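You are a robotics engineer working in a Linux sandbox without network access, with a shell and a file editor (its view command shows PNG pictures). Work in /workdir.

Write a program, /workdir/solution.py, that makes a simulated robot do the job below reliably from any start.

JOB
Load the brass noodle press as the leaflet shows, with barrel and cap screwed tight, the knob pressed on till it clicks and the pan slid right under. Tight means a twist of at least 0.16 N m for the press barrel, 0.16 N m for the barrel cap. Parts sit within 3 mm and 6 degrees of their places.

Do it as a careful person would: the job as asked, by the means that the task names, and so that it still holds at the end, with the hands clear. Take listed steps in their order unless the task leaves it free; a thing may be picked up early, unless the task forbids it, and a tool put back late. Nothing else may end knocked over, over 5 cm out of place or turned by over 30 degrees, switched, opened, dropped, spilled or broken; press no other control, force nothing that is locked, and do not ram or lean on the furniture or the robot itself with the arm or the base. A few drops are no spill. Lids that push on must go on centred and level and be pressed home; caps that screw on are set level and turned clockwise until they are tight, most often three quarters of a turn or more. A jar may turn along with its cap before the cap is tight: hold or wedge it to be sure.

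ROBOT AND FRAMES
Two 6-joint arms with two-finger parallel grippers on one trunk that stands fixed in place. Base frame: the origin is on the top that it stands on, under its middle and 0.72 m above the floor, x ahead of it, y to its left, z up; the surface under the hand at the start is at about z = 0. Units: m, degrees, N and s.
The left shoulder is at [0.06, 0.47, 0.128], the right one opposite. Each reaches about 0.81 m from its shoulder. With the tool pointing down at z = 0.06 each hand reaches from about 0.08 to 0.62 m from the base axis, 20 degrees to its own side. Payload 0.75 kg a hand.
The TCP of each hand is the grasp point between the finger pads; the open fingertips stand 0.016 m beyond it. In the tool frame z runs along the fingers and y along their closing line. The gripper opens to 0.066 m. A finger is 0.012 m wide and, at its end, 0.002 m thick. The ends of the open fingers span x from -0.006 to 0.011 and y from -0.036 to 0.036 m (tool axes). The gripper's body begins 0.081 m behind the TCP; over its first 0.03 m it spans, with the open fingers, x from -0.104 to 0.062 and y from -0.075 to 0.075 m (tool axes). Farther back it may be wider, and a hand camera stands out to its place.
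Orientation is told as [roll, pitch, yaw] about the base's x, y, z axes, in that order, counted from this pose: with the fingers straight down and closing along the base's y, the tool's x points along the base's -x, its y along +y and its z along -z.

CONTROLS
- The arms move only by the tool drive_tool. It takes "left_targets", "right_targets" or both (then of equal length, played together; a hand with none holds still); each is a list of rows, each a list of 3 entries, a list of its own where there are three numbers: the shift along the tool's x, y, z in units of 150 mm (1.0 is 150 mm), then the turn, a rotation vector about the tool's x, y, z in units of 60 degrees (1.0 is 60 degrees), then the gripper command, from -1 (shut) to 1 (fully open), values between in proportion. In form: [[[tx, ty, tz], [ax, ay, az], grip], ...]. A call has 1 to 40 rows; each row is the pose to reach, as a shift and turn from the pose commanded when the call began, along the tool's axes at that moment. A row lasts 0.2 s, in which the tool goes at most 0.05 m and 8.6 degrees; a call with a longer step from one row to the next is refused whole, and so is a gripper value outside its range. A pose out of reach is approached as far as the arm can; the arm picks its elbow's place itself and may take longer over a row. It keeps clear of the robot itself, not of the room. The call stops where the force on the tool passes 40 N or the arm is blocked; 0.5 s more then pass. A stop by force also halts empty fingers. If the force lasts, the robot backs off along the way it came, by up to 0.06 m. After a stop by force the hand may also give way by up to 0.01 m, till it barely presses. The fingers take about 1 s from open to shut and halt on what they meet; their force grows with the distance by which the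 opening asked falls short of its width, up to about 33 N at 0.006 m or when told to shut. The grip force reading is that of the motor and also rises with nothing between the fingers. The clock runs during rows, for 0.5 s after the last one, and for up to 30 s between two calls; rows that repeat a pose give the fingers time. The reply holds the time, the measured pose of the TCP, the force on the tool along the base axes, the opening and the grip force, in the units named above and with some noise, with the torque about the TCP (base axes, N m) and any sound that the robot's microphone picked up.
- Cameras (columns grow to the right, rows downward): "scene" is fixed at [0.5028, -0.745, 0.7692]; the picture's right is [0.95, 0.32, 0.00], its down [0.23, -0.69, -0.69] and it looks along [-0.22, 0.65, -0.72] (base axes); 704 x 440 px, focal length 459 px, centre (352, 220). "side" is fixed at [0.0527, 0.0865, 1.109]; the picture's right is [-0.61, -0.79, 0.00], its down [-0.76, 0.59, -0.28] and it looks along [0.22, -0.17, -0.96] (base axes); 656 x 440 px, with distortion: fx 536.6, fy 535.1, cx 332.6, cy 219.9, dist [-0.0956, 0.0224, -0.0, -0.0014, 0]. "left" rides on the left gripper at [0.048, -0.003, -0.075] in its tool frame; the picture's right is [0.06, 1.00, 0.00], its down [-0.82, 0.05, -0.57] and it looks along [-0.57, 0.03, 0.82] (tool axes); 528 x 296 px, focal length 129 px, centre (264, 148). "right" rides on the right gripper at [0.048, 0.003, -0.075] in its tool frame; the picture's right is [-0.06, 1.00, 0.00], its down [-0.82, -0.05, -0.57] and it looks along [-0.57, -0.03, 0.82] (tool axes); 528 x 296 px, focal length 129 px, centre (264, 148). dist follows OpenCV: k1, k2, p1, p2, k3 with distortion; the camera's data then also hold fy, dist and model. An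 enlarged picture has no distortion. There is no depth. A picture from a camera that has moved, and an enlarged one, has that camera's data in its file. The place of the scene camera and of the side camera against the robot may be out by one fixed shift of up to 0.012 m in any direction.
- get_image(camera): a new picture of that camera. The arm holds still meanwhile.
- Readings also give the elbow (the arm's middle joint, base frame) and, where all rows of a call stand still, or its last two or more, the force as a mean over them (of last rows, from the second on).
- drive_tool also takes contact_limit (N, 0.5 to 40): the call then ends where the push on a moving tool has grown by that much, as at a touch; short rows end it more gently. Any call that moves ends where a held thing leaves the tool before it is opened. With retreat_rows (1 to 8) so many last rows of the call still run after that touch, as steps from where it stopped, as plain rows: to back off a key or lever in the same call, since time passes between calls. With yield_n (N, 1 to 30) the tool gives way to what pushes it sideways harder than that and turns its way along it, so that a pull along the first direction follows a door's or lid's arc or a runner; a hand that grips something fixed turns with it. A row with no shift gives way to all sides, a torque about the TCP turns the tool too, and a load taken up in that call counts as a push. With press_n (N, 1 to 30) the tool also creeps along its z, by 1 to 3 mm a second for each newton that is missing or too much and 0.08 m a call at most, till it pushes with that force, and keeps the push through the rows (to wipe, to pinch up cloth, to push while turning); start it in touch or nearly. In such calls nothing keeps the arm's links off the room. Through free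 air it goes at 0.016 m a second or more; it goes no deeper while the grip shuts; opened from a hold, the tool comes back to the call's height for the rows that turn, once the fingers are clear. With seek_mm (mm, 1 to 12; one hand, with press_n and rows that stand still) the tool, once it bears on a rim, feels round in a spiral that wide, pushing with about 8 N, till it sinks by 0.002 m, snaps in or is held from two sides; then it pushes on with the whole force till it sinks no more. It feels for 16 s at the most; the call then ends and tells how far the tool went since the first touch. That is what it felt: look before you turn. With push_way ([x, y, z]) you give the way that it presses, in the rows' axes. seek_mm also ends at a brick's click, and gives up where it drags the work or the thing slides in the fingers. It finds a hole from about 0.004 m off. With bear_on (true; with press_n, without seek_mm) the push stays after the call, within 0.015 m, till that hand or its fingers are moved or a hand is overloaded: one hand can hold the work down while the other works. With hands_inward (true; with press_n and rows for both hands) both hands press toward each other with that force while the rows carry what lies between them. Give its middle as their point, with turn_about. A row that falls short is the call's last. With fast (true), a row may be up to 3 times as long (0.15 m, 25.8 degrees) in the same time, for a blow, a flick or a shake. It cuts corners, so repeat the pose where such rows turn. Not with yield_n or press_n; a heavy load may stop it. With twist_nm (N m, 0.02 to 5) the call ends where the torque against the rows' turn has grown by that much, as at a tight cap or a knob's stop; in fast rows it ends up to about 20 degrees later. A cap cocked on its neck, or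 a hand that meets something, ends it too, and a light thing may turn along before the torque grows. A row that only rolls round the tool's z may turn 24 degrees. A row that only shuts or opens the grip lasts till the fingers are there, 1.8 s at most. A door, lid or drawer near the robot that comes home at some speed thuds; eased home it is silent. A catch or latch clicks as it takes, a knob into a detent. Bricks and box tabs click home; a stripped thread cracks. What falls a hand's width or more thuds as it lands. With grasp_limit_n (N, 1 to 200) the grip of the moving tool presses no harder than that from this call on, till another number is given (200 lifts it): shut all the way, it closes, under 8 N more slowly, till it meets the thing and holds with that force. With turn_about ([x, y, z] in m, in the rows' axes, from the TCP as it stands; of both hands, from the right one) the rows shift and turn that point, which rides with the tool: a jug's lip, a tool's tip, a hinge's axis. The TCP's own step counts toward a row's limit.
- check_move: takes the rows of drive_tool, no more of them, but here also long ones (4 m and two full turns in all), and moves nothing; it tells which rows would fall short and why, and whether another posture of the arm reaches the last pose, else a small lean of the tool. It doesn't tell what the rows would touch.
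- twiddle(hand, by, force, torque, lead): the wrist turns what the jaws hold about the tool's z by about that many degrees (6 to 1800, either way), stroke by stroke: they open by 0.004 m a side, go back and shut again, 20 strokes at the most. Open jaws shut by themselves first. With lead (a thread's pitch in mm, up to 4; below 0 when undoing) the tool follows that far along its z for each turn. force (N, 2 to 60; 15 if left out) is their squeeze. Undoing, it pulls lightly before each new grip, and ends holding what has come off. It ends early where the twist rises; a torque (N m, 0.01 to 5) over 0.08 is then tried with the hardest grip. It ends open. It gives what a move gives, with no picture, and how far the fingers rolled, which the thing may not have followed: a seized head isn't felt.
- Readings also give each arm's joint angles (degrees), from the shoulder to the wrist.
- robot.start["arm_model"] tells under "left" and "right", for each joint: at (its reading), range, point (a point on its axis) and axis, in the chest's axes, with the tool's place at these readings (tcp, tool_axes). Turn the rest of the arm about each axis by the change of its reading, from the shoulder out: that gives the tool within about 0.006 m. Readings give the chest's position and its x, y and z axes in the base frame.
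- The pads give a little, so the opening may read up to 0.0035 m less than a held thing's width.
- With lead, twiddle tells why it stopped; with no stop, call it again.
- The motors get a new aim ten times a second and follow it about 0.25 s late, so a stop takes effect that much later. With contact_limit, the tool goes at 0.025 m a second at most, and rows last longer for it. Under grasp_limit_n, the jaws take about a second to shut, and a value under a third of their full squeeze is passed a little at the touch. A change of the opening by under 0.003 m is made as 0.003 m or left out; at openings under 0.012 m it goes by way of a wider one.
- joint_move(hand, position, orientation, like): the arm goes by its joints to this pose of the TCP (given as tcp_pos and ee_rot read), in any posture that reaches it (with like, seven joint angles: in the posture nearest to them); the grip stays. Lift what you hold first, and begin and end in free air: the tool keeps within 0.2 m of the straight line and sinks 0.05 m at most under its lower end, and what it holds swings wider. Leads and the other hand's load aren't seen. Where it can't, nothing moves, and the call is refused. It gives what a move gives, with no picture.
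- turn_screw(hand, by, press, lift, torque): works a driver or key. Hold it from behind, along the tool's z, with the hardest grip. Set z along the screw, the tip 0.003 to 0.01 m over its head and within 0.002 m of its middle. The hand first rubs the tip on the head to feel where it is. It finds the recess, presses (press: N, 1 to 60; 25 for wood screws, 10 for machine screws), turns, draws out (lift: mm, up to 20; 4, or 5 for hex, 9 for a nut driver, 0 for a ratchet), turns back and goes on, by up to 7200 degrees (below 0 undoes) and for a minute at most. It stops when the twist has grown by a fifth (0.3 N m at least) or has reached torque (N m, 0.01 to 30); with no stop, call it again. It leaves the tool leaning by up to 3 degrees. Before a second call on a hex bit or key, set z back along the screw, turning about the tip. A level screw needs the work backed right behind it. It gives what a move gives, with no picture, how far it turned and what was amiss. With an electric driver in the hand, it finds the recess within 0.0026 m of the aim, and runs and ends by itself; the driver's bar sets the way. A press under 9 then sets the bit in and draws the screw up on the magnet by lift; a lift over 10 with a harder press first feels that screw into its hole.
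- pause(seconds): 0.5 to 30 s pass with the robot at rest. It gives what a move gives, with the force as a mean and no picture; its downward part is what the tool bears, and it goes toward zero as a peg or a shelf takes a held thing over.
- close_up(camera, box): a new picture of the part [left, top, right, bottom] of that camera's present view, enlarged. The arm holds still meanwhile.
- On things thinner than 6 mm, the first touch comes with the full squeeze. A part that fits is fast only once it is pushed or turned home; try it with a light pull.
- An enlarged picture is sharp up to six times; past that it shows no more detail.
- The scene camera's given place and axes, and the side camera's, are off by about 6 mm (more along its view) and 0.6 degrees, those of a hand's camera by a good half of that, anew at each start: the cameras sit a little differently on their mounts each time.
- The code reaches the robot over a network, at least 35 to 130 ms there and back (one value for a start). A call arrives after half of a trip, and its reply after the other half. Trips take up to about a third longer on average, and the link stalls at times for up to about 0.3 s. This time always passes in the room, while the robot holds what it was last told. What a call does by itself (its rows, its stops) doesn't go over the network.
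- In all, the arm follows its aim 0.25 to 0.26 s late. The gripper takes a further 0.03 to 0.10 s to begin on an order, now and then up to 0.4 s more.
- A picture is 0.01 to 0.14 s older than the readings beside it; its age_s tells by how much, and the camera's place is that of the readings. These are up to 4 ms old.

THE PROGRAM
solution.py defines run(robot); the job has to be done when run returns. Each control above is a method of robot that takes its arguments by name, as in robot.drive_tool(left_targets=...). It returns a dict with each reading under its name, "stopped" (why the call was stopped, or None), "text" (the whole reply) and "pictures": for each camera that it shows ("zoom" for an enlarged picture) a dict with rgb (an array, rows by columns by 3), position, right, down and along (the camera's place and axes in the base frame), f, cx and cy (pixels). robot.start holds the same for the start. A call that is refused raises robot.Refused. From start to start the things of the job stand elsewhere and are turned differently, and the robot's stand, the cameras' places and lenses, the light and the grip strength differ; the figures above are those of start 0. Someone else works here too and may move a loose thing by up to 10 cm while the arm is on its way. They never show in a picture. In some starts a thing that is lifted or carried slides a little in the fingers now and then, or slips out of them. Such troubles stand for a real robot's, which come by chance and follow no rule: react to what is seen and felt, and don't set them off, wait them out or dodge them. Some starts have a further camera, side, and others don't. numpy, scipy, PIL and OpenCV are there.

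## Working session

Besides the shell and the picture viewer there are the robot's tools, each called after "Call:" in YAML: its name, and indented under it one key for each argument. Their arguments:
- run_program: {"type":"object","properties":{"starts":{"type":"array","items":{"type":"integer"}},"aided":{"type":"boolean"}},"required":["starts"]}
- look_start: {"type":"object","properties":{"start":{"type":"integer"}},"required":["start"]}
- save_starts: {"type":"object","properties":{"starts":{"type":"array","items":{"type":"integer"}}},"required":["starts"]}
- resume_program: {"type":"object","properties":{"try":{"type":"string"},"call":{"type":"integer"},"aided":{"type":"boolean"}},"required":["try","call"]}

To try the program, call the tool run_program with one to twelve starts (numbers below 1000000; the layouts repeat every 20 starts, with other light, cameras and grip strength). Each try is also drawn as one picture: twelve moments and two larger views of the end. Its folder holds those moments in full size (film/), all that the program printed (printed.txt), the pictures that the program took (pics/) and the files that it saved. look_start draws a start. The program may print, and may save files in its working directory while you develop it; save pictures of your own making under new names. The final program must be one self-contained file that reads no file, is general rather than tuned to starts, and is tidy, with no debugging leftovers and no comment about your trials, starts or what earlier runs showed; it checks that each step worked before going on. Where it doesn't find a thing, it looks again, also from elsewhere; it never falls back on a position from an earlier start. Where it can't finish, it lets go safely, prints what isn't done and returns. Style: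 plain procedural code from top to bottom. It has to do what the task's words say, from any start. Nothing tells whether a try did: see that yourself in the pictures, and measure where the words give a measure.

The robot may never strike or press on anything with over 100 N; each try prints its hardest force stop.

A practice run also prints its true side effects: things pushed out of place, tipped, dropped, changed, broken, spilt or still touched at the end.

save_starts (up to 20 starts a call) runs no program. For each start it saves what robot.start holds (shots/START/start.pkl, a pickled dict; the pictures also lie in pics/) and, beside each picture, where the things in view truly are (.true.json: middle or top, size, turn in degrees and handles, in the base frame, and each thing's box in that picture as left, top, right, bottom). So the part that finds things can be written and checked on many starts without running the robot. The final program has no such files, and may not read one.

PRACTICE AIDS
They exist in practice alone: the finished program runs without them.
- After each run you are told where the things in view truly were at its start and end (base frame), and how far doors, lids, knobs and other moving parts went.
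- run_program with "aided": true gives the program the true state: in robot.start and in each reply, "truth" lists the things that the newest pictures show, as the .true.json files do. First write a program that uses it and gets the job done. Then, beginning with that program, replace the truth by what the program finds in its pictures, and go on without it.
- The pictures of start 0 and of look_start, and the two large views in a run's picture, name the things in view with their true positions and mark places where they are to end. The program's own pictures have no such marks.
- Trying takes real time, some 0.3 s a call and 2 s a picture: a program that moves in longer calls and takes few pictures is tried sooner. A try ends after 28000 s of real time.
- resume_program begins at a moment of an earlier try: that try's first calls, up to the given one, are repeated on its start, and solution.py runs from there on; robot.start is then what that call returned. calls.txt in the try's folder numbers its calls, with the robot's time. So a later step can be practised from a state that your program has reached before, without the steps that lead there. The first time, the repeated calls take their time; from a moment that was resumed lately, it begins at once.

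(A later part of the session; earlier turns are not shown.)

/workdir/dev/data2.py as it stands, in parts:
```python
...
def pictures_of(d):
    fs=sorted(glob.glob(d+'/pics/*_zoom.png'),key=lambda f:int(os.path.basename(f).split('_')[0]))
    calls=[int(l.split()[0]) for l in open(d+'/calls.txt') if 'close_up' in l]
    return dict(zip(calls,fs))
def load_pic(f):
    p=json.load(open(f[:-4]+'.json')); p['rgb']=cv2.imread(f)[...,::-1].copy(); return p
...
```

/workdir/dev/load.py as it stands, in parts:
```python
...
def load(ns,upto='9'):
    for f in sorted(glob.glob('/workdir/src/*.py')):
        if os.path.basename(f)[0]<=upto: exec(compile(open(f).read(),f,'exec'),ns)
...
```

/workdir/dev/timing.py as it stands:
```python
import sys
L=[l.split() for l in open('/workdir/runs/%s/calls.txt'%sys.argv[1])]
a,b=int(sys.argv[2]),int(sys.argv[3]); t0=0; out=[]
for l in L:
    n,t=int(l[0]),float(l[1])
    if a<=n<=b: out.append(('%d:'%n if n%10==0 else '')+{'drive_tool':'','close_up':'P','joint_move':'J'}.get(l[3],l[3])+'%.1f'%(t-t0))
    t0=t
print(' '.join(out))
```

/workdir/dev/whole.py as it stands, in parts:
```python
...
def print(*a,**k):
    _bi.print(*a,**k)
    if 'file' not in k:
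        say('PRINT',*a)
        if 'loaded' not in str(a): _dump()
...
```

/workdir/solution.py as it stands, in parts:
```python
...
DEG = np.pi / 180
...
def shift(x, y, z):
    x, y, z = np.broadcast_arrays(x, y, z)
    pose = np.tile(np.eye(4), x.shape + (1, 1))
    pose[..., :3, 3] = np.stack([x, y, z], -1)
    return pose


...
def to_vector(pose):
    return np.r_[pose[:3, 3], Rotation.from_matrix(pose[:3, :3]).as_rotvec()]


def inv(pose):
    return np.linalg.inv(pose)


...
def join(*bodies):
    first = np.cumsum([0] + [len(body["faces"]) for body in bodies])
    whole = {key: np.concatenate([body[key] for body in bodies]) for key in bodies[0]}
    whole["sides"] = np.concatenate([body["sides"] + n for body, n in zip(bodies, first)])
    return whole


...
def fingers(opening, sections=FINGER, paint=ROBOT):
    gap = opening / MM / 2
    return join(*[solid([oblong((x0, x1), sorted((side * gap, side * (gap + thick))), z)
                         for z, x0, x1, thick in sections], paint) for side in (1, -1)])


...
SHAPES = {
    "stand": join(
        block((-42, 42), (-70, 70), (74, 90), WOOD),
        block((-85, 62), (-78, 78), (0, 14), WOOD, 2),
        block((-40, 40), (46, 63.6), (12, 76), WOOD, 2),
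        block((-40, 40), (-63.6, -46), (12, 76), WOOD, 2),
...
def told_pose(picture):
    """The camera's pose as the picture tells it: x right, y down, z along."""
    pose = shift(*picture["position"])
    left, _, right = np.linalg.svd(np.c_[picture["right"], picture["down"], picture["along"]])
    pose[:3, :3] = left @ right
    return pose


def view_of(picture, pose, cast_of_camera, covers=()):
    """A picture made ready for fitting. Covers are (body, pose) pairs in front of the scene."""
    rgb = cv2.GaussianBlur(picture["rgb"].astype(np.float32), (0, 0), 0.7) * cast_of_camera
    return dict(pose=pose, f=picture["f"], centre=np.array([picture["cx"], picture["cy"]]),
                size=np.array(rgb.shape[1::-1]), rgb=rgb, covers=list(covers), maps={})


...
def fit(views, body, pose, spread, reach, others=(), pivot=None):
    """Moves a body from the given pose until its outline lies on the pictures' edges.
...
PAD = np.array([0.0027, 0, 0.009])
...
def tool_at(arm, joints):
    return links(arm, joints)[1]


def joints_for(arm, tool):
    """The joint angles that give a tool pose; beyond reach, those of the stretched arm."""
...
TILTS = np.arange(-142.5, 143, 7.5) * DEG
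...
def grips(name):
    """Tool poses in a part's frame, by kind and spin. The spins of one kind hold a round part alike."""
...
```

```bash
cd /workdir && python3 dev/timing.py 079_start1016 40 1060; grep -h "stops so far" -r runs/0[0-4]*/*.txt 2>/dev/null | sort | uniq -c | sort -rn | head -5
```

```text
40:P0.1 P0.0 1.6 P0.1 P0.0 3.4 3.2 P0.1 P0.0 1.6 50:P0.1 P0.0 3.6 32.0 P0.1 1.8 P0.0 1.2 0.8 0.7 60:0.8 P0.0 1.0 0.7 0.8 P0.0 1.0 0.7 0.8 0.7 70:1.9 2.0 1.0 1.3 2.4 J0.8 2.0 P0.1 P0.1 P0.0 80:P0.1 P0.1 P0.1 2.8 P0.1 P0.0 3.4 P0.1 P0.1 4.2 90:2.6 P0.0 P0.1 3.4 P0.0 P0.1 4.2 34.0 P0.0 8.2 100:P0.1 0.9 0.7 0.8 0.8 P0.0 0.9 0.8 0.7 0.8 110:P0.0 0.9 0.8 0.8 0.7 1.4 1.9 P0.1 4.4 7.3 120:P0.3 P0.1 P0.0 P0.1 2.5 0.8 0.7 P0.1 P0.0 P0.1 130:P0.1 2.2 0.8 0.7 0.8 0.7 0.8 0.7 0.8 0.7 140:0.8 P0.1 P0.0 P0.1 P0.1 3.7 1.8 P0.0 P0.1 P0.1 150:P0.1 9.9 4.7 5.6 P0.1 1.4 P0.1 0.9 0.8 0.7 160:0.8 P0.0 0.9 0.8 0.7 0.8 0.7 P0.1 0.9 0.7 170:0.8 0.8 3.1 1.8 P0.0 3.2 3.7 P0.1 P0.0 P0.1 180:P0.1 2.2 0.7 0.8 P0.0 P0.1 P0.1 P0.1 2.2 0.8 190:0.7 0.8 0.7 0.8 0.7 0.8 0.8 P0.0 P0.1 P0.1 200:P0.0 2.9 1.7 P0.1 P0.1 P0.0 P0.1 5.8 3.4 4.4 210:P0.0 1.3 P0.0 0.9 0.8 0.8 0.8 0.7 0.8 0.8 220:0.7 P0.1 0.8 0.8 0.7 0.8 0.8 0.7 P0.0 0.9 230:0.8 0.7 0.8 1.3 1.6 P0.1 5.3 0.9 1.4 2.4 240:J0.7 4.0 P0.0 P0.1 P0.1 P0.1 P0.0 P0.1 1.4 P0.1 250:P0.1 2.6 P0.0 P0.1 3.2 1.2 P0.0 P0.1 2.8 P0.0 260:P0.1 3.2 32.9 P0.1 1.5 P0.0 0.9 0.7 0.8 0.7 270:0.8 P0.0 1.7 0.8 0.8 0.7 0.8 0.7 0.8 P0.0 280:1.8 0.8 0.7 0.8 1.9 2.6 P0.0 7.1 P0.1 2.1 290:0.7 0.8 0.7 0.8 1.4 2.0 3.5 5.3 P0.1 3.9 300:P0.0 0.9 0.8 0.8 0.7 P0.0 0.9 0.8 0.7 0.8 310:0.8 0.7 0.8 0.7 P0.1 0.8 0.8 0.7 0.8 1.3 320:2.1 1.0 1.3 2.4 J0.8 3.6 P0.1 P0.0 P0.1 P0.1 330:P0.1 P0.0 3.3 P0.0 P0.1 1.6 P0.0 P0.1 3.4 3.2 340:P0.1 P0.0 1.7 P0.1 P0.1 3.6 17.5 P0.1 1.7 P0.1 350:1.1 0.7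 0.8 0.7 0.8 P0.0 0.9 0.8 0.7 0.8 360:0.7 0.8 0.7 P0.1 1.1 0.7 0.8 0.7 1.4 1.8 370:P0.0 6.3 2.7 P0.0 P0.1 P0.1 P0.1 2.6 0.8 P0.0 380:P0.1 P0.1 P0.0 2.5 0.8 0.7 0.8 0.7 0.8 0.8 390:0.7 P0.1 P0.0 P0.1 P0.1 P1.7 P0.1 P0.1 P0.0 2.9 400:0.8 0.9 P0.1 P0.0 P0.1 P0.1 2.5 0.7 0.9 0.7 410:0.8 0.8 0.7 0.8 0.7 0.8 P0.0 P0.1 P0.1 P0.0 420:4.1 1.9 P0.1 P0.1 P0.0 P0.1 9.8 1.9 P0.1 2.1 430:2.2 0.7 0.8 0.7 0.8 1.3 0.8 0.8 0.9 0.8 440:0.7 0.8 0.7 0.8 0.7 0.8 0.8 0.7 0.8 0.7 450:0.8 0.7 0.8 0.8 0.8 0.8 0.7 1.2 3.8 0.7 460:0.8 0.7 0.8 1.8 0.9 0.8 0.7 0.8 0.7 0.8 470:0.7 0.8 0.8 0.8 0.8 0.7 0.8 0.8 0.9 0.8 480:0.9 0.8 0.7 0.8 0.7 1.2 3.8 0.7 0.8 0.7 490:0.8 0.7 0.8 0.7 0.8 1.9 0.7 0.8 0.8 0.7 500:0.8 0.7 0.8 0.7 0.8 0.8 0.8 0.7 0.8 0.7 510:0.8 0.7 0.8 0.8 0.7 0.8 0.7 1.4 3.7 1.0 520:0.8 0.7 0.8 1.9 0.7 0.8 0.7 0.8 0.7 0.8 530:0.8 0.7 0.8 0.7 0.8 0.8 0.7 0.8 0.7 0.9 540:0.7 1.2 0.8 2.7 3.3 4.2 P0.0 1.5 P0.0 0.9 550:0.7 0.8 0.8 P0.1 0.8 0.8 0.7 0.8 0.8 0.7 560:P0.1 0.8 0.8 0.7 0.8 1.4 1.9 P0.1 3.6 1.0 570:1.4 1.9 J0.8 3.8 P0.1 P0.1 P0.1 P0.0 P0.1 P0.1 580:2.6 P0.1 P0.1 3.4 P0.0 P0.1 4.4 2.7 P0.0 P0.1 590:3.4 P0.0 P0.1 4.2 33.6 P0.0 1.7 P0.1 0.9 0.9 600:0.7 P0.1 0.9 0.8 0.9 0.7 0.8 0.7 0.8 P0.1 610:0.9 0.8 0.7 0.8 0.8 0.9 1.4 1.9 J0.8 4.0 620:P0.1 P0.0 P0.1 P0.1 P0.1 P0.1 1.2 P0.1 P0.0 2.7 630:P0.0 P0.1 3.2 1.2 P0.0 P0.1 2.6 P0.0 P0.1 3.1 640:33.9 P0.1 3.2 P0.1 1.1 0.7 0.8 0.7 0.9 0.7 650:P0.1 1.1 0.7 0.8 0.8 0.7 0.8 0.7 P0.1 1.0 660:0.8 0.8 0.7 0.8 0.8 0.7 0.8 1.5 1.8 P0.1 670:3.7 P0.0 2.1 0.8 0.7 0.8 0.8 0.7 0.8 0.9 680:2.0 2.5 5.5 P0.1 5.1 P0.1 0.8 0.8 0.8 0.8 690:P0.1 0.8 0.9 0.8 0.7 0.8 0.7 0.8 P0.0 0.9 700:0.7 0.8 0.8 1.3 2.0 P0.0 7.3 3.1 P0.0 P0.1 710:P0.1 P0.0 3.0 0.7 0.8 0.8 0.7 P0.1 P0.0 P0.1 720:P0.1 2.6 0.8 0.7 0.8 0.8 0.7 0.8 0.8 0.7 730:0.8 0.7 0.9 0.7 0.8 0.8 0.7 0.8 P0.0 P0.1 740:P0.0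 P0.1 3.6 1.9 P0.1 P0.1 P0.0 P0.1 3.2 0.9 750:1.0 1.9 J0.8 1.4 1.9 J0.8 2.8 4.4 2.7 P0.0 760:P0.1 P0.1 5.2 P0.0 P0.1 P0.1 6.6 P0.0 P0.1 P0.1 770:6.5 P0.1 P0.1 P0.1 P0.0 P0.1 P0.1 3.2 P0.0 P0.1 780:1.6 P0.1 P0.0 3.4 3.3 P0.1 P0.0 1.6 P0.1 P0.0 790:3.6 35.0 P0.1 2.0 P0.1 0.9 0.7 0.8 0.7 0.8 800:P0.0 0.9 0.7 0.9 0.8 0.7 0.8 0.7 P0.1 0.9 810:0.8 0.8 0.7 1.5 1.8 P0.1 7.3 P0.1 2.0 0.8 820:0.8 0.7 0.8 0.7 1.4 1.9 3.1 4.7 P0.0 3.1 830:P0.0 1.1 0.7 0.8 0.8 P0.0 0.9 0.7 0.8 0.8 840:0.7 0.8 0.7 P0.1 0.9 0.7 0.8 0.7 0.8 0.8 850:0.7 0.8 1.5 1.8 P0.1 3.7 1.0 1.3 2.4 J0.8 860:3.3 P0.0 P0.1 P0.1 P0.1 P0.1 P0.0 2.7 P0.0 P0.1 870:3.2 P0.0 P0.1 4.2 2.6 P0.0 P0.1 3.2 P0.1 P0.0 880:4.2 P30.1 P0.1 P0.0 P0.1 P0.1 P0.1 1.2 P0.0 P0.1 890:2.6 P0.1 P0.0 3.3 1.3 P0.1 P0.0 2.6 P0.1 P0.1 900:3.2 33.5 P0.1 1.3 1.0 2.4 J0.7 3.4 P0.1 P0.0 910:P0.1 P0.1 P0.1 P0.0 3.2 P0.1 P0.0 1.6 P0.1 P0.0 920:3.5 3.6 P0.0 P0.1 1.6 P0.0 P0.1 3.6 35.3 P0.1 930:1.4 P0.1 0.8 0.8 0.8 0.7 P0.1 0.8 0.7 0.8 940:0.8 0.7 0.8 0.7 P0.1 0.8 0.8 0.7 0.8 0.7 950:1.4 1.9 P0.1 7.7 2.9 P0.0 P0.1 P0.1 P0.0 2.5 960:0.8 0.7 P0.1 P0.0 P0.1 P0.1 2.0 0.7 0.8 0.8 970:0.7 0.8 0.7 0.8 0.7 0.8 0.7 P0.1 P0.1 P0.0 980:P0.1 2.7 1.9 P0.1 P0.0 P0.1 P0.1 4.7 7.5 6.6 990:P0.1 1.7 P0.0 0.9 0.8 0.8 0.7 P0.1 0.9 0.7 1000:0.8 0.7 P0.1 0.8 0.8 0.7 0.8 1.7 1.7 P0.1 1010:4.6 3.9 P0.1 P0.0 P0.1 P0.1 3.3 0.7 0.8 0.7 1020:P0.1 P0.0 P0.1 P0.1 2.3 0.7 0.8 0.7 0.8 0.7 1030:0.8 0.7 P0.1 P0.1 P0.0 P0.1 P1.4 P0.1 P0.1 P0.0 1040:2.9 0.8 0.8 0.7 P0.1 P0.0 P0.1 P0.1 2.6 0.7 1050:0.8 0.7 0.8 0.7 0.8 0.7 0.8 P0.0 P0.1 P0.1 1060:P0.0
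      1 stops so far: 1, the hardest at 44 N
      1 [850 795s]   <drive_tool> right joints allow a turn about the tool's z of: [290.0, -50.0] | stops so far: 3, the hardest at 45 N | stopped in row 1 (right hand): the force on the tool passed its limit at 45 N (the readings are from after the stop); the commanded pose is now the measured one stopped=stopped in row 1 (right hand): the force on the tool passed its limit at 45 N (the readings are from after the stop); the commanded pose is now the measured one
      1 [839 784s]   <drive_tool> right joints allow a turn about the tool's z of: [290.0, -50.0] | stops so far: 2, the hardest at 43 N | stopped in row 1 (right hand): the force on the tool passed its limit at 43 N (the readings are from after the stop); the commanded pose is now the measured one stopped=stopped in row 1 (right hand): the force on the tool passed its limit at 43 N (the readings are from after the stop); the commanded pose is now the measured one
      1 [797 750s]   <drive_tool> right joints allow a turn about the tool's z of: [60.0, -60.0] | stops so far: 1 | stopped in row 1 (right hand): the arm was blocked; the commanded pose is now the measured one stopped=stopped in row 1 (right hand): the arm was blocked; the commanded pose is now the measured one
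      1 3 clock: 849.9 | right_tcp_pos: [0.0511, -0.0543, 0.0609] | right_ee_rot: [-0.7, 2.2, -175.2] | right_ft_force: [-0.2, 1.4, 3.2] | right_moment: [-0.19, 0.06, -0.05] | right_grip_width: 0.0344 | right_gripper_force: 0.0 | right_joint angles: [92.3, 17.3, 0.0, 99.8, -2.5, 62.1, -91.4] | right_elbow: [0.0541, -0.3241, 0.397] | right joints allow a turn about the tool's z of: [10.0, 0.0] | stops so far: 1, the hardest at 44 N
```

```bash
cd /workdir && cmp solution.py dev/solution_079.py && cat > dev/probe_stop.py <<'E'
def run(robot):
    print(robot.start["text"])
    print(robot.pause(seconds=0.5)["text"][-300:])
E
cp dev/probe_stop.py solution.py
```

```text
(no output)
```

Call:
resume_program:
  try: "079_start1016"
  call: 743
  aided: true

```text
start 1016: the program ran to its end; ended at 941 s after 1 calls; force stops 1, the hardest at 64 N; side effects: none; picture: runs/080_start1016/film.png
truly, at the start (base frame, m): die cup middle [0.395, 0.425, 0.009], turned 52.0 degrees; pandan dough middle [0.361, 0.249, 0.023], turned -111.0 degrees; piston middle [0.461, -0.173, 0.044], turned -147.0 degrees; catch pan middle [0.333, -0.15, 0.02], turned 18.0 degrees; press barrel middle [0.471, 0.264, 0.026], turned -97.0 degrees; barrel cap middle [0.186, -0.022, 0.009], turned -159.0 degrees; push knob middle [0.217, -0.208, 0.016], turned -115.0 degrees; flat dough saucer middle [0.24, 0.4, 0.003], turned -90.0 degrees; leaflet middle [0.628, 0.129, 0.133], turned -92.0 degrees
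truly, at the end (base frame, m): die cup middle [0.33, 0.1, 0.099], turned 44.0 degrees; pandan dough middle [0.329, 0.099, 0.116], turned -137.0 degrees; piston middle [0.462, 0.154, 0.013], turned -93.0 degrees; catch pan middle [0.339, -0.143, 0.02], turned 11.0 degrees; press barrel middle [0.33, 0.1, 0.13], turned 61.0 degrees; barrel cap middle [0.186, -0.022, 0.009], turned -159.0 degrees; push knob middle [0.217, -0.208, 0.016], turned -115.0 degrees; flat dough saucer middle [0.24, 0.4, 0.003], turned -90.0 degrees; leaflet middle [0.659, 0.123, 0.133], turned -96.0 degrees
clock: 940.0
left_tcp_pos: [0.253, 0.2105, 0.2924]
left_ee_rot: [-4.1, -48.7, -50.0]
left_ft_force: [0.8, -1.5, 0.4]
left_moment: [0.03, -0.01, 0.05]
left_grip_width: 0.0661
left_gripper_force: 0.1
left_joint angles: [51.5, -35.6, 0.0, 122.3, 4.3, 44.7, -2.1]
left_elbow: [-0.0189, 0.569, 0.407]
right_tcp_pos: [0.3326, 0.0885, 0.2469]
right_ee_rot: [-4.5, -53.9, 66.8]
right_ft_force: [0.3, 1.2, -3.2]
right_moment: [0.16, -0.12, 0.02]
right_grip_width: 0.0395
right_gripper_force: 0.2
right_joint angles: [64.9, 20.5, 0.0, 74.0, -5.5, 31.7, 3.5]
right_elbow: [0.128, -0.324, 0.388]
right joints allow a turn about the tool's z of: [170.0, -180.0]
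chest position: [0.0001, 0.0001, 0.128]
chest axes: [[1.0, 0.0, 0.0], [0.0, 1.0, 0.0], [0.0, 0.0, 1.0]]
stops so far: 1, the hardest at 64 N
-0.11, 0.06]
right_grip_width: 0.0395
right_gripper_force: 0.1
right_joint angles: [64.9, 20.5, 0.0, 73.9, -5.5, 31.8, 3.5]
right_elbow: [0.128, -0.324, 0.388]
chest position: [0.0001, 0.0001, 0.128]
chest axes: [[1.0, 0.0, 0.0], [0.0, 1.0, 0.0], [0.0, 0.0, 1.0]]
stops so far: 1, the hardest at 64 N
```

```bash
cd /workdir && cp dev/solution_079.py solution.py
```

```text
(no output)
```

```bash
cd /workdir; cmp solution.py dev/solution_079.py && echo restored; cat > dev/sheet.py <<'E'
import sys,glob,os,cv2,numpy as np
d='/workdir/runs/'+sys.argv[1]
fs=sorted(glob.glob(d+'/pics/*_zoom.png'),key=lambda f:int(os.path.basename(f).split('_')[0]))
calls=[int(l.split()[0]) for l in open(d+'/calls.txt') if 'close_up' in l]
P=dict(zip(calls,fs)); T=[]
for c in map(int,sys.argv[2:]):
    im=cv2.resize(cv2.imread(P[c]),(480,280)); cv2.putText(im,str(c),(5,22),0,0.8,(0,0,255),2); T.append(im)
T+=[T[0]*0]*(-len(T)%4)
cv2.imwrite('/workdir/dev/a.png',np.vstack([np.hstack(T[k:k+4]) for k in range(0,len(T),4)]))
E
python3 dev/sheet.py 079_start1016 77 80 210 212 228 235 242 245 263 265 271 279 286 288 298 300 305 314 326 329
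```

```text
restored
```

View /workdir/dev/a.png

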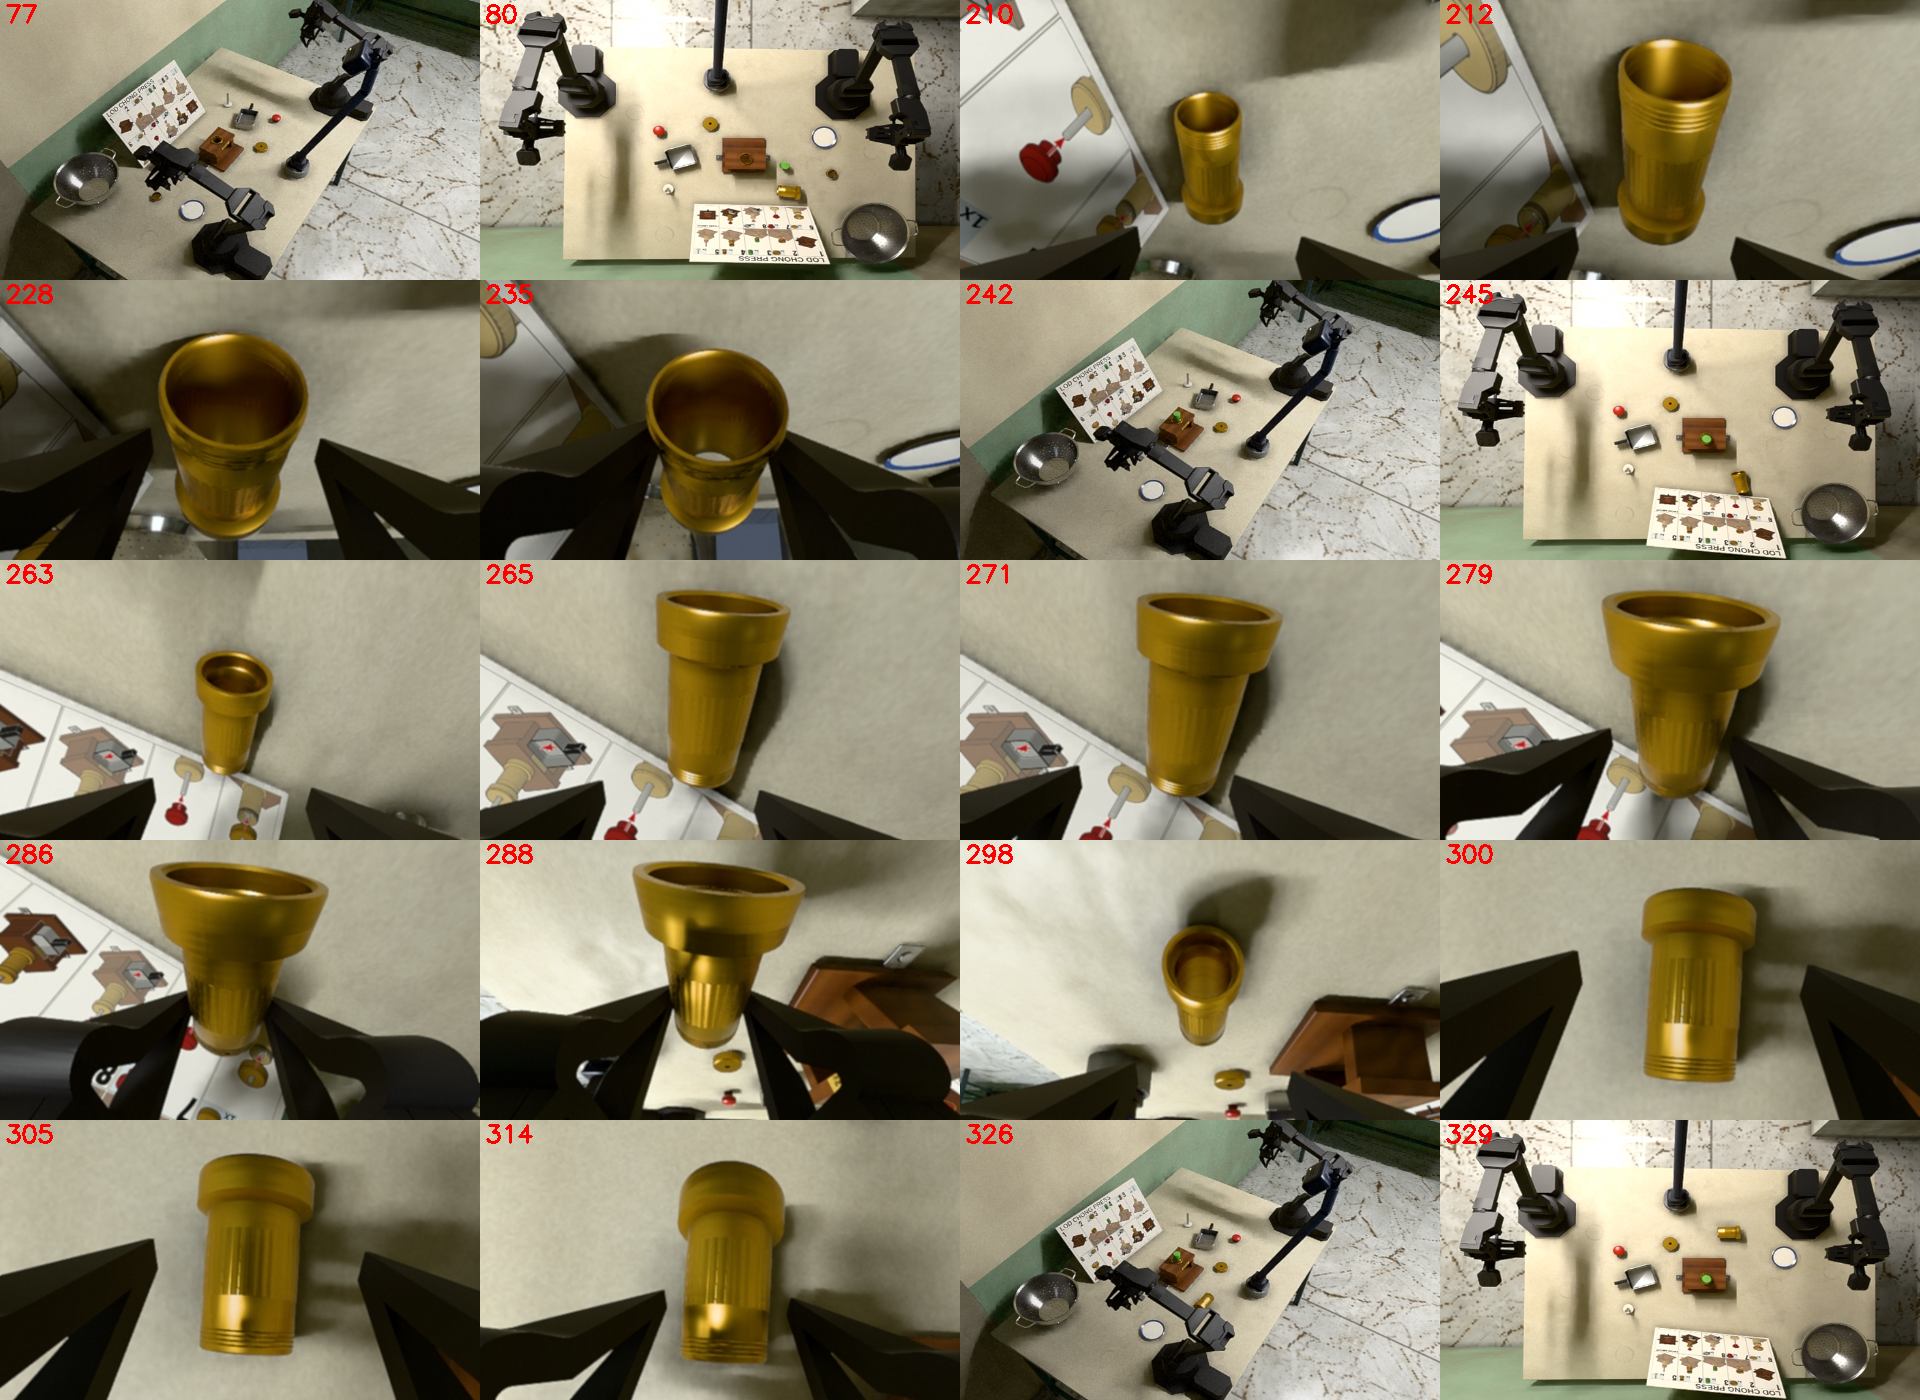

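```bash
cd /workdir && python3 dev/sheet.py 079_start1016 546 560 567 577 595 597 601 609 623 641 643 658 669 671 683 685 698 705 708 709 717 718 738 739 740 744 745 746
```

```text
(no output)
```

View /workdir/dev/a.png

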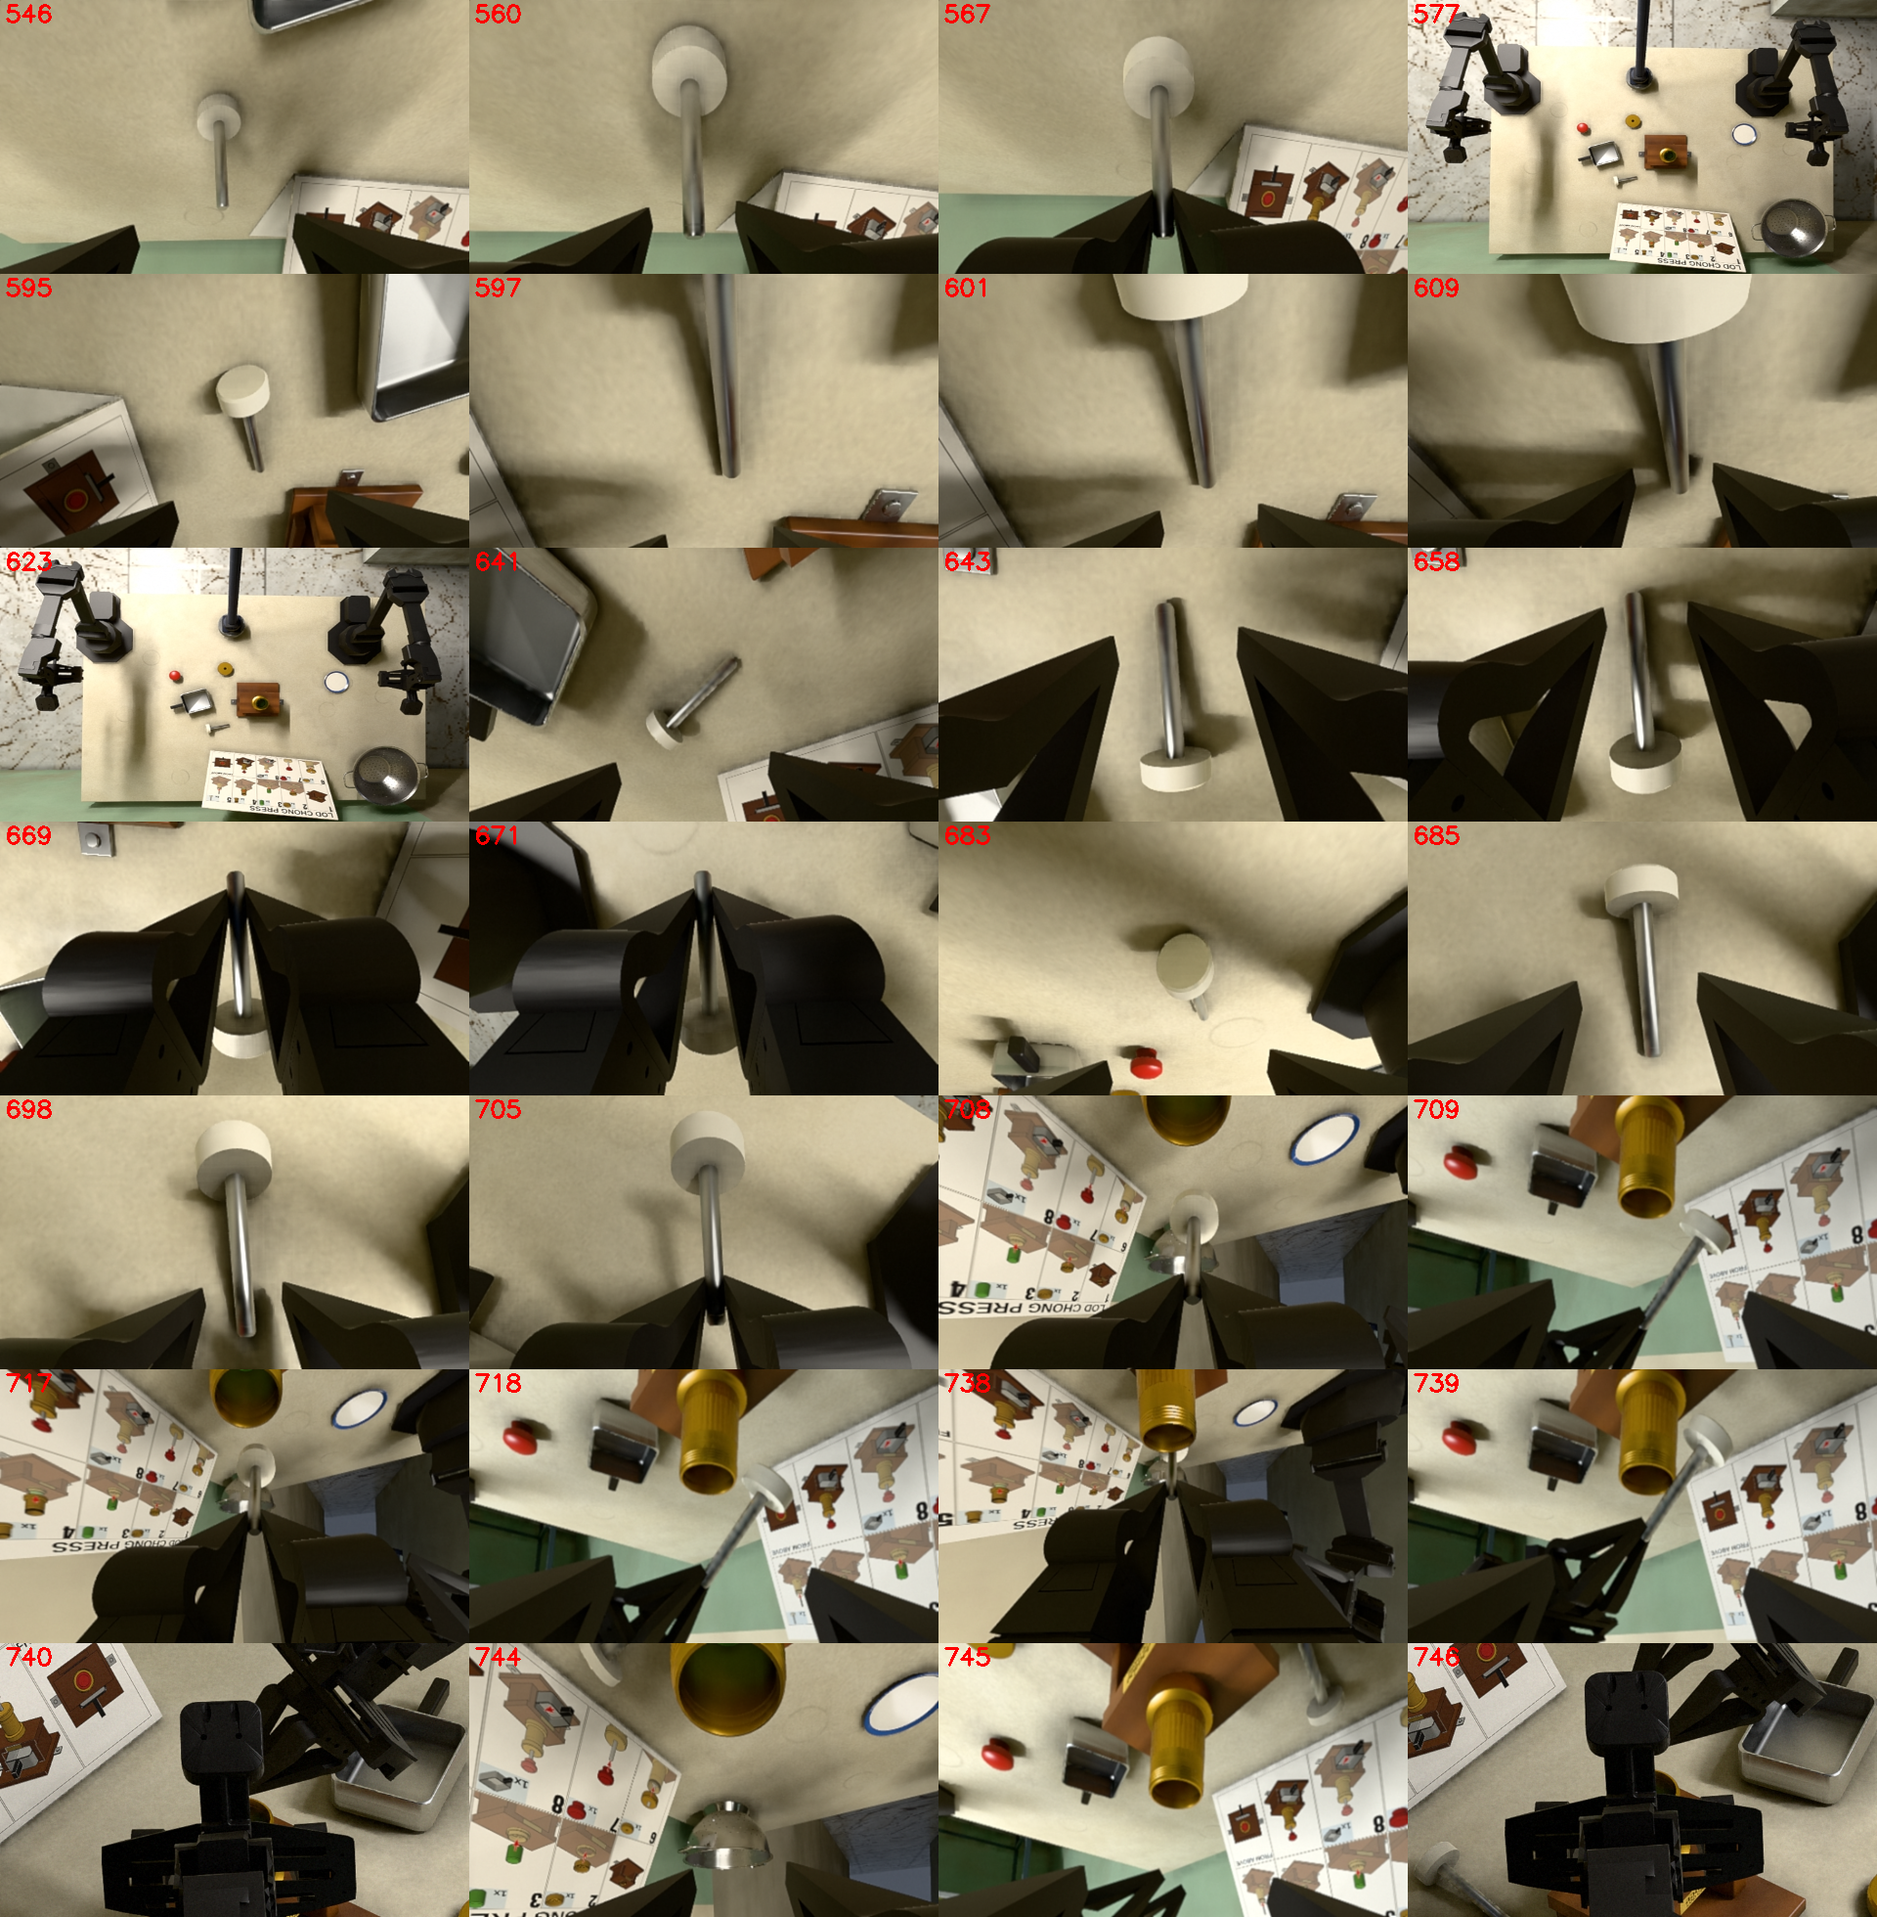

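```bash
cd /workdir && cp dev/probe_stop.py solution.py
```

```text
(no output)
```

Call:
resume_program:
  try: "079_start1016"
  call: 236
  aided: true

```text
start 1016: the program ran to its end; ended at 326 s after 1 calls; force stops 0; side effects: none; picture: runs/081_start1016/film.png
truly, at the start (base frame, m): die cup middle [0.395, 0.425, 0.009], turned 52.0 degrees; pandan dough middle [0.361, 0.249, 0.023], turned -111.0 degrees; piston middle [0.461, -0.173, 0.044], turned -147.0 degrees; catch pan middle [0.333, -0.15, 0.02], turned 18.0 degrees; press barrel middle [0.471, 0.264, 0.026], turned -97.0 degrees; barrel cap middle [0.186, -0.022, 0.009], turned -159.0 degrees; push knob middle [0.217, -0.208, 0.016], turned -115.0 degrees; flat dough saucer middle [0.24, 0.4, 0.003], turned -90.0 degrees; leaflet middle [0.628, 0.129, 0.133], turned -92.0 degrees
truly, at the end (base frame, m): die cup middle [0.331, 0.1, 0.099], turned 44.0 degrees; pandan dough middle [0.331, 0.1, 0.116], turned -138.0 degrees; piston middle [0.461, -0.173, 0.044], turned -147.0 degrees; catch pan middle [0.333, -0.15, 0.02], turned 18.0 degrees; press barrel middle [0.514, 0.234, 0.026], turned -170.0 degrees; barrel cap middle [0.186, -0.022, 0.009], turned -159.0 degrees; push knob middle [0.217, -0.208, 0.016], turned -115.0 degrees; leaflet middle [0.659, 0.123, 0.133], turned -96.0 degrees; flat dough saucer middle [0.24, 0.4, 0.003], turned -90.0 degrees; colander middle [0.62, 0.54, 0.063], turned -82.0 degrees
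clock: 325.4
left_tcp_pos: [0.4072, 0.1721, 0.1705]
left_ee_rot: [45.8, -5.8, -32.8]
left_ft_force: [1.8, -3.5, 1.0]
left_moment: [0.05, 0.1, 0.15]
left_grip_width: 0.0
left_gripper_force: 22.5
left_joint angles: [57.9, 27.3, 0.0, 73.8, -43.0, 95.8, 29.6]
left_elbow: [0.1611, 0.309, 0.367]
right_tcp_pos: [0.2289, -0.4836, 0.303]
right_ee_rot: [-0.1, 2.7, 1.9]
right_ft_force: [0.6, 0.1, 0.4]
right_moment: [0.03, -0.05, 0.01]
right_grip_width: 0.0661
right_gripper_force: 0.2
right_joint angles: [-4.2, -31.9, 0.0, 104.8, -0.4, 109.8, -6.3]
right_elbow: [-0.048, -0.462, 0.414]
left joints allow a turn about the tool's z of: [200.0, -140.0]
chest position: [0.0001, 0.0001, 0.128]
chest axes: [[1.0, 0.0, 0.0], [0.0, 1.0, 0.0], [0.0, 0.0, 1.0]]
stopped in row 17 (left hand): the held thing left the tool; the commanded pose is now the measured one
.16, 0.39]
right_moment: [0.01, -0.05, 0.02]
right_grip_width: 0.0661
right_gripper_force: 0.0
right_joint angles: [-4.2, -31.9, 0.0, 104.8, -0.4, 109.8, -6.3]
right_elbow: [-0.048, -0.462, 0.414]
chest position: [0.0001, 0.0001, 0.128]
chest axes: [[1.0, 0.0, 0.0], [0.0, 1.0, 0.0], [0.0, 0.0, 1.0]]
```

```bash
cd /workdir && cp dev/solution_079.py solution.py
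```

```text
(no output)
```

```bash
cd /workdir && cp dev/probe_stop.py solution.py
```

```text
(no output)
```

Call:
resume_program:
  try: "079_start1016"
  call: 615
  aided: true

```text
start 1016: the program ran to its end; ended at 787 s after 1 calls; force stops 0; side effects: lod dough broken; picture: runs/082_start1016/film.png
truly, at the start (base frame, m): die cup middle [0.395, 0.425, 0.009], turned 52.0 degrees; pandan dough middle [0.361, 0.249, 0.023], turned -111.0 degrees; piston middle [0.461, -0.173, 0.044], turned -147.0 degrees; catch pan middle [0.333, -0.15, 0.02], turned 18.0 degrees; press barrel middle [0.471, 0.264, 0.026], turned -97.0 degrees; barrel cap middle [0.186, -0.022, 0.009], turned -159.0 degrees; push knob middle [0.217, -0.208, 0.016], turned -115.0 degrees; flat dough saucer middle [0.24, 0.4, 0.003], turned -90.0 degrees; leaflet middle [0.628, 0.129, 0.133], turned -92.0 degrees
truly, at the end (base frame, m): die cup middle [0.33, 0.101, 0.099], turned -11.0 degrees; pandan dough middle [0.333, 0.104, 0.116], turned 67.0 degrees; piston middle [0.292, -0.039, 0.013], turned -17.0 degrees; catch pan middle [0.333, -0.15, 0.02], turned 18.0 degrees; press barrel middle [0.65, 0.404, 0.026], turned -158.0 degrees; barrel cap middle [0.186, -0.022, 0.009], turned -159.0 degrees; push knob middle [0.217, -0.208, 0.016], turned -115.0 degrees; leaflet middle [0.628, 0.129, 0.133], turned -92.0 degrees; flat dough saucer middle [0.24, 0.4, 0.003], turned -90.0 degrees
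clock: 786.4
left_tcp_pos: [0.2402, 0.4748, 0.3036]
left_ee_rot: [-1.8, -0.5, 0.6]
left_ft_force: [0.6, -0.8, 0.2]
left_moment: [-0.02, -0.01, 0.04]
left_grip_width: 0.0661
left_gripper_force: 0.1
left_joint angles: [-3.5, -31.8, 0.0, 104.6, 1.9, 106.9, -2.5]
left_elbow: [-0.0469, 0.463, 0.414]
right_tcp_pos: [0.4378, -0.0226, 0.0181]
right_ee_rot: [4.3, -17.1, 100.0]
right_ft_force: [-5.5, -4.9, 3.9]
right_moment: [0.19, -0.2, -0.08]
right_grip_width: 0.0392
right_gripper_force: 0.2
right_joint angles: [44.2, 50.5, 0.0, 52.0, 17.4, 72.2, -61.1]
right_elbow: [0.253, -0.282, 0.273]
right joints allow a turn about the tool's z of: [230.0, -110.0]
chest position: [0.0001, 0.0001, 0.128]
chest axes: [[1.0, 0.0, 0.0001], [0.0, 1.0, 0.0], [-0.0001, 0.0, 1.0]]
 -4.93, 3.4]
right_moment: [0.16, -0.17, -0.06]
right_grip_width: 0.0392
right_gripper_force: 0.0
right_joint angles: [44.2, 50.5, 0.0, 52.0, 17.3, 72.2, -61.1]
right_elbow: [0.253, -0.282, 0.273]
chest position: [0.0001, 0.0001, 0.128]
chest axes: [[1.0, 0.0, 0.0], [0.0, 1.0, 0.0], [0.0, 0.0, 1.0]]
```

```bash
cd /workdir && cp dev/solution_079.py solution.py
```

```text
(no output)
```

```bash
cd /workdir && cmp solution.py dev/solution_079.py && cd dev && cat > loaddata.py <<'E'
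from data2 import *
import re
OUT=[]
def held_view(w,f,hand,opening):
    p=load_pic(f); arm=w['arms'][hand]
    tool=tool_at(arm,joints_for(arm,told_pose(p)@inv(arm['camera']))+arm['offsets'])
    v=dict(view_of(p,tool@arm['camera']@arm['mount'],arm['cast'],[(fingers(opening),tool)]),tool=tool)
    return dict(v,rgb=v['rgb'].astype(np.float16))
for d in sorted(glob.glob('/workdir/runs/075_*')):
    if not os.path.exists(d+'/ck_survey.pkl'): continue
    w,_,start=pickle.load(open(d+'/ck_survey.pkl','rb')); P=pictures_of(d); cur=None
    for l in open(d+'/log.txt'):
        m=re.match(r'\[(\d+) \d+s\] (.*)',l)
        if not m: continue
        c,t=int(m[1]),m[2]
        g=re.match(r'PLAN (.*?) (left|right) (\d+)',t)
        if g: cur=(g[1],g[2],int(g[3]))
        g=re.match(r'GRASP (.*?) (left|right) opening (\S+)',t)
        if g and cur and g[1]==cur[0] and c+2 in P:
            OUT.append(dict(tag='%s %d'%(d[18:],c+2),name=cur[0],held=inv(grips(cur[0])[cur[2]][0]),opening=float(g[3])/1000,view=held_view(w,P[c+2],cur[1],float(g[3])/1000),when='lift')); last=cur+(float(g[3])/1000,); cur=None; first=True
        g=re.match(r'AIM (.*?) views',t)
        if g and first and last[0]==g[1]:
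            first=False; k=c
            while k-1 in P and k>c-3: k-=1
            if k in P: OUT.append(dict(tag='%s %d'%(d[18:],k),name=last[0],held=inv(grips(last[0])[last[2]][0]),opening=last[3],view=held_view(w,P[k],last[1],last[3]),when='press'))
pickle.dump(OUT,open('loaddata.pkl','wb')); print(len(OUT))
E
python3 loaddata.py
cat > t41.py <<'E'
from data2 import *
d='/workdir/runs/079_start1016'; P=pictures_of(d)
w,_,start=pickle.load(open('/workdir/runs/075_start163/ck_survey.pkl','rb')); arm=w['arms']['right']
def view(c):
    p=load_pic(P[c]); cam=told_pose(p); tool=cam@inv(arm['camera'])
    return dict(view_of(p,cam,np.float32(1),[(fingers(0.009),tool)]),tool=tool)
for c in (705,708,717):
    v=view(c); out=[]
    for k in range(0,len(TILTS)):
        if abs(TILTS[k])>92*DEG: continue
        pose=v['tool']@inv(grips('piston')[k][0])
        f=fit([v],SHAPES['piston'],pose,[0.006,0.002,0.006,0.03,0.12,0.06],0.009,[],v['tool']@shift(*PAD))
        out.append('%.0f:%.2f/%d(%.0f)'%(TILTS[k]/DEG,f['score'],f['count'],to_vector(inv(v['tool'])@f['pose']@inv(pose)@v['tool'])[4]/DEG))
    print(c,' '.join(out))
E
python3 t41.py
```

```text
154
705 -90:0.41/54(-1) -82:0.44/53(1) -75:0.41/50(-0) -68:0.32/43(1) -60:0.33/69(2) -52:0.43/73(-4) -45:0.36/53(-5) -38:0.58/38(0) -30:0.54/56(1) -22:0.63/42(-2) -15:0.29/63(-1) -7:0.38/88(-1) 0:0.37/135(-1) 7:0.34/151(-4) 15:0.35/173(-3) 22:0.28/198(-1) 30:0.40/236(-2) 38:0.47/286(6) 45:0.47/282(1) 52:0.90/310(3) 60:0.46/282(-4) 68:0.44/276(-8) 75:0.42/260(-11) 82:0.37/220(-1) 90:0.34/213(-2)
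708 -90:0.19/71(-0) -82:0.19/63(-1) -75:0.22/62(-1) -68:0.14/76(-0) -60:0.24/71(-0) -52:0.19/60(0) -45:0.28/43(-1) -38:0.42/46(2) -30:0.53/58(0) -22:0.51/66(3) -15:0.56/79(1) -7:0.52/84(-4) 0:0.48/130(-4) 7:0.55/147(-7) 15:0.84/186(2) 22:0.81/196(-3) 30:0.77/197(-8) 38:0.22/256(2) 45:0.29/269(-4) 52:0.23/286(-2) 60:0.19/301(-1) 68:0.26/264(-1) 75:0.35/192(-2) 82:0.35/194(-7) 90:0.31/173(-4)
717 -90:0.18/64(-2) -82:0.14/65(-1) -75:0.18/61(-2) -68:0.19/58(-1) -60:0.17/53(1) -52:0.18/46(-0) -45:0.28/37(-1) -38:0.28/29(-3) -30:0.59/41(1) -22:0.52/49(4) -15:0.67/64(2) -7:0.54/76(-2) 0:0.52/79(-8) 7:0.56/113(-7) 15:0.87/149(2) 22:0.87/149(-6) 30:0.47/166(-5) 38:0.27/193(-3) 45:0.22/212(-0) 52:0.31/251(5) 60:0.50/238(-6) 68:0.45/234(-10) 75:0.43/231(-16) 82:0.45/220(-12) 90:0.42/215(-17)
```

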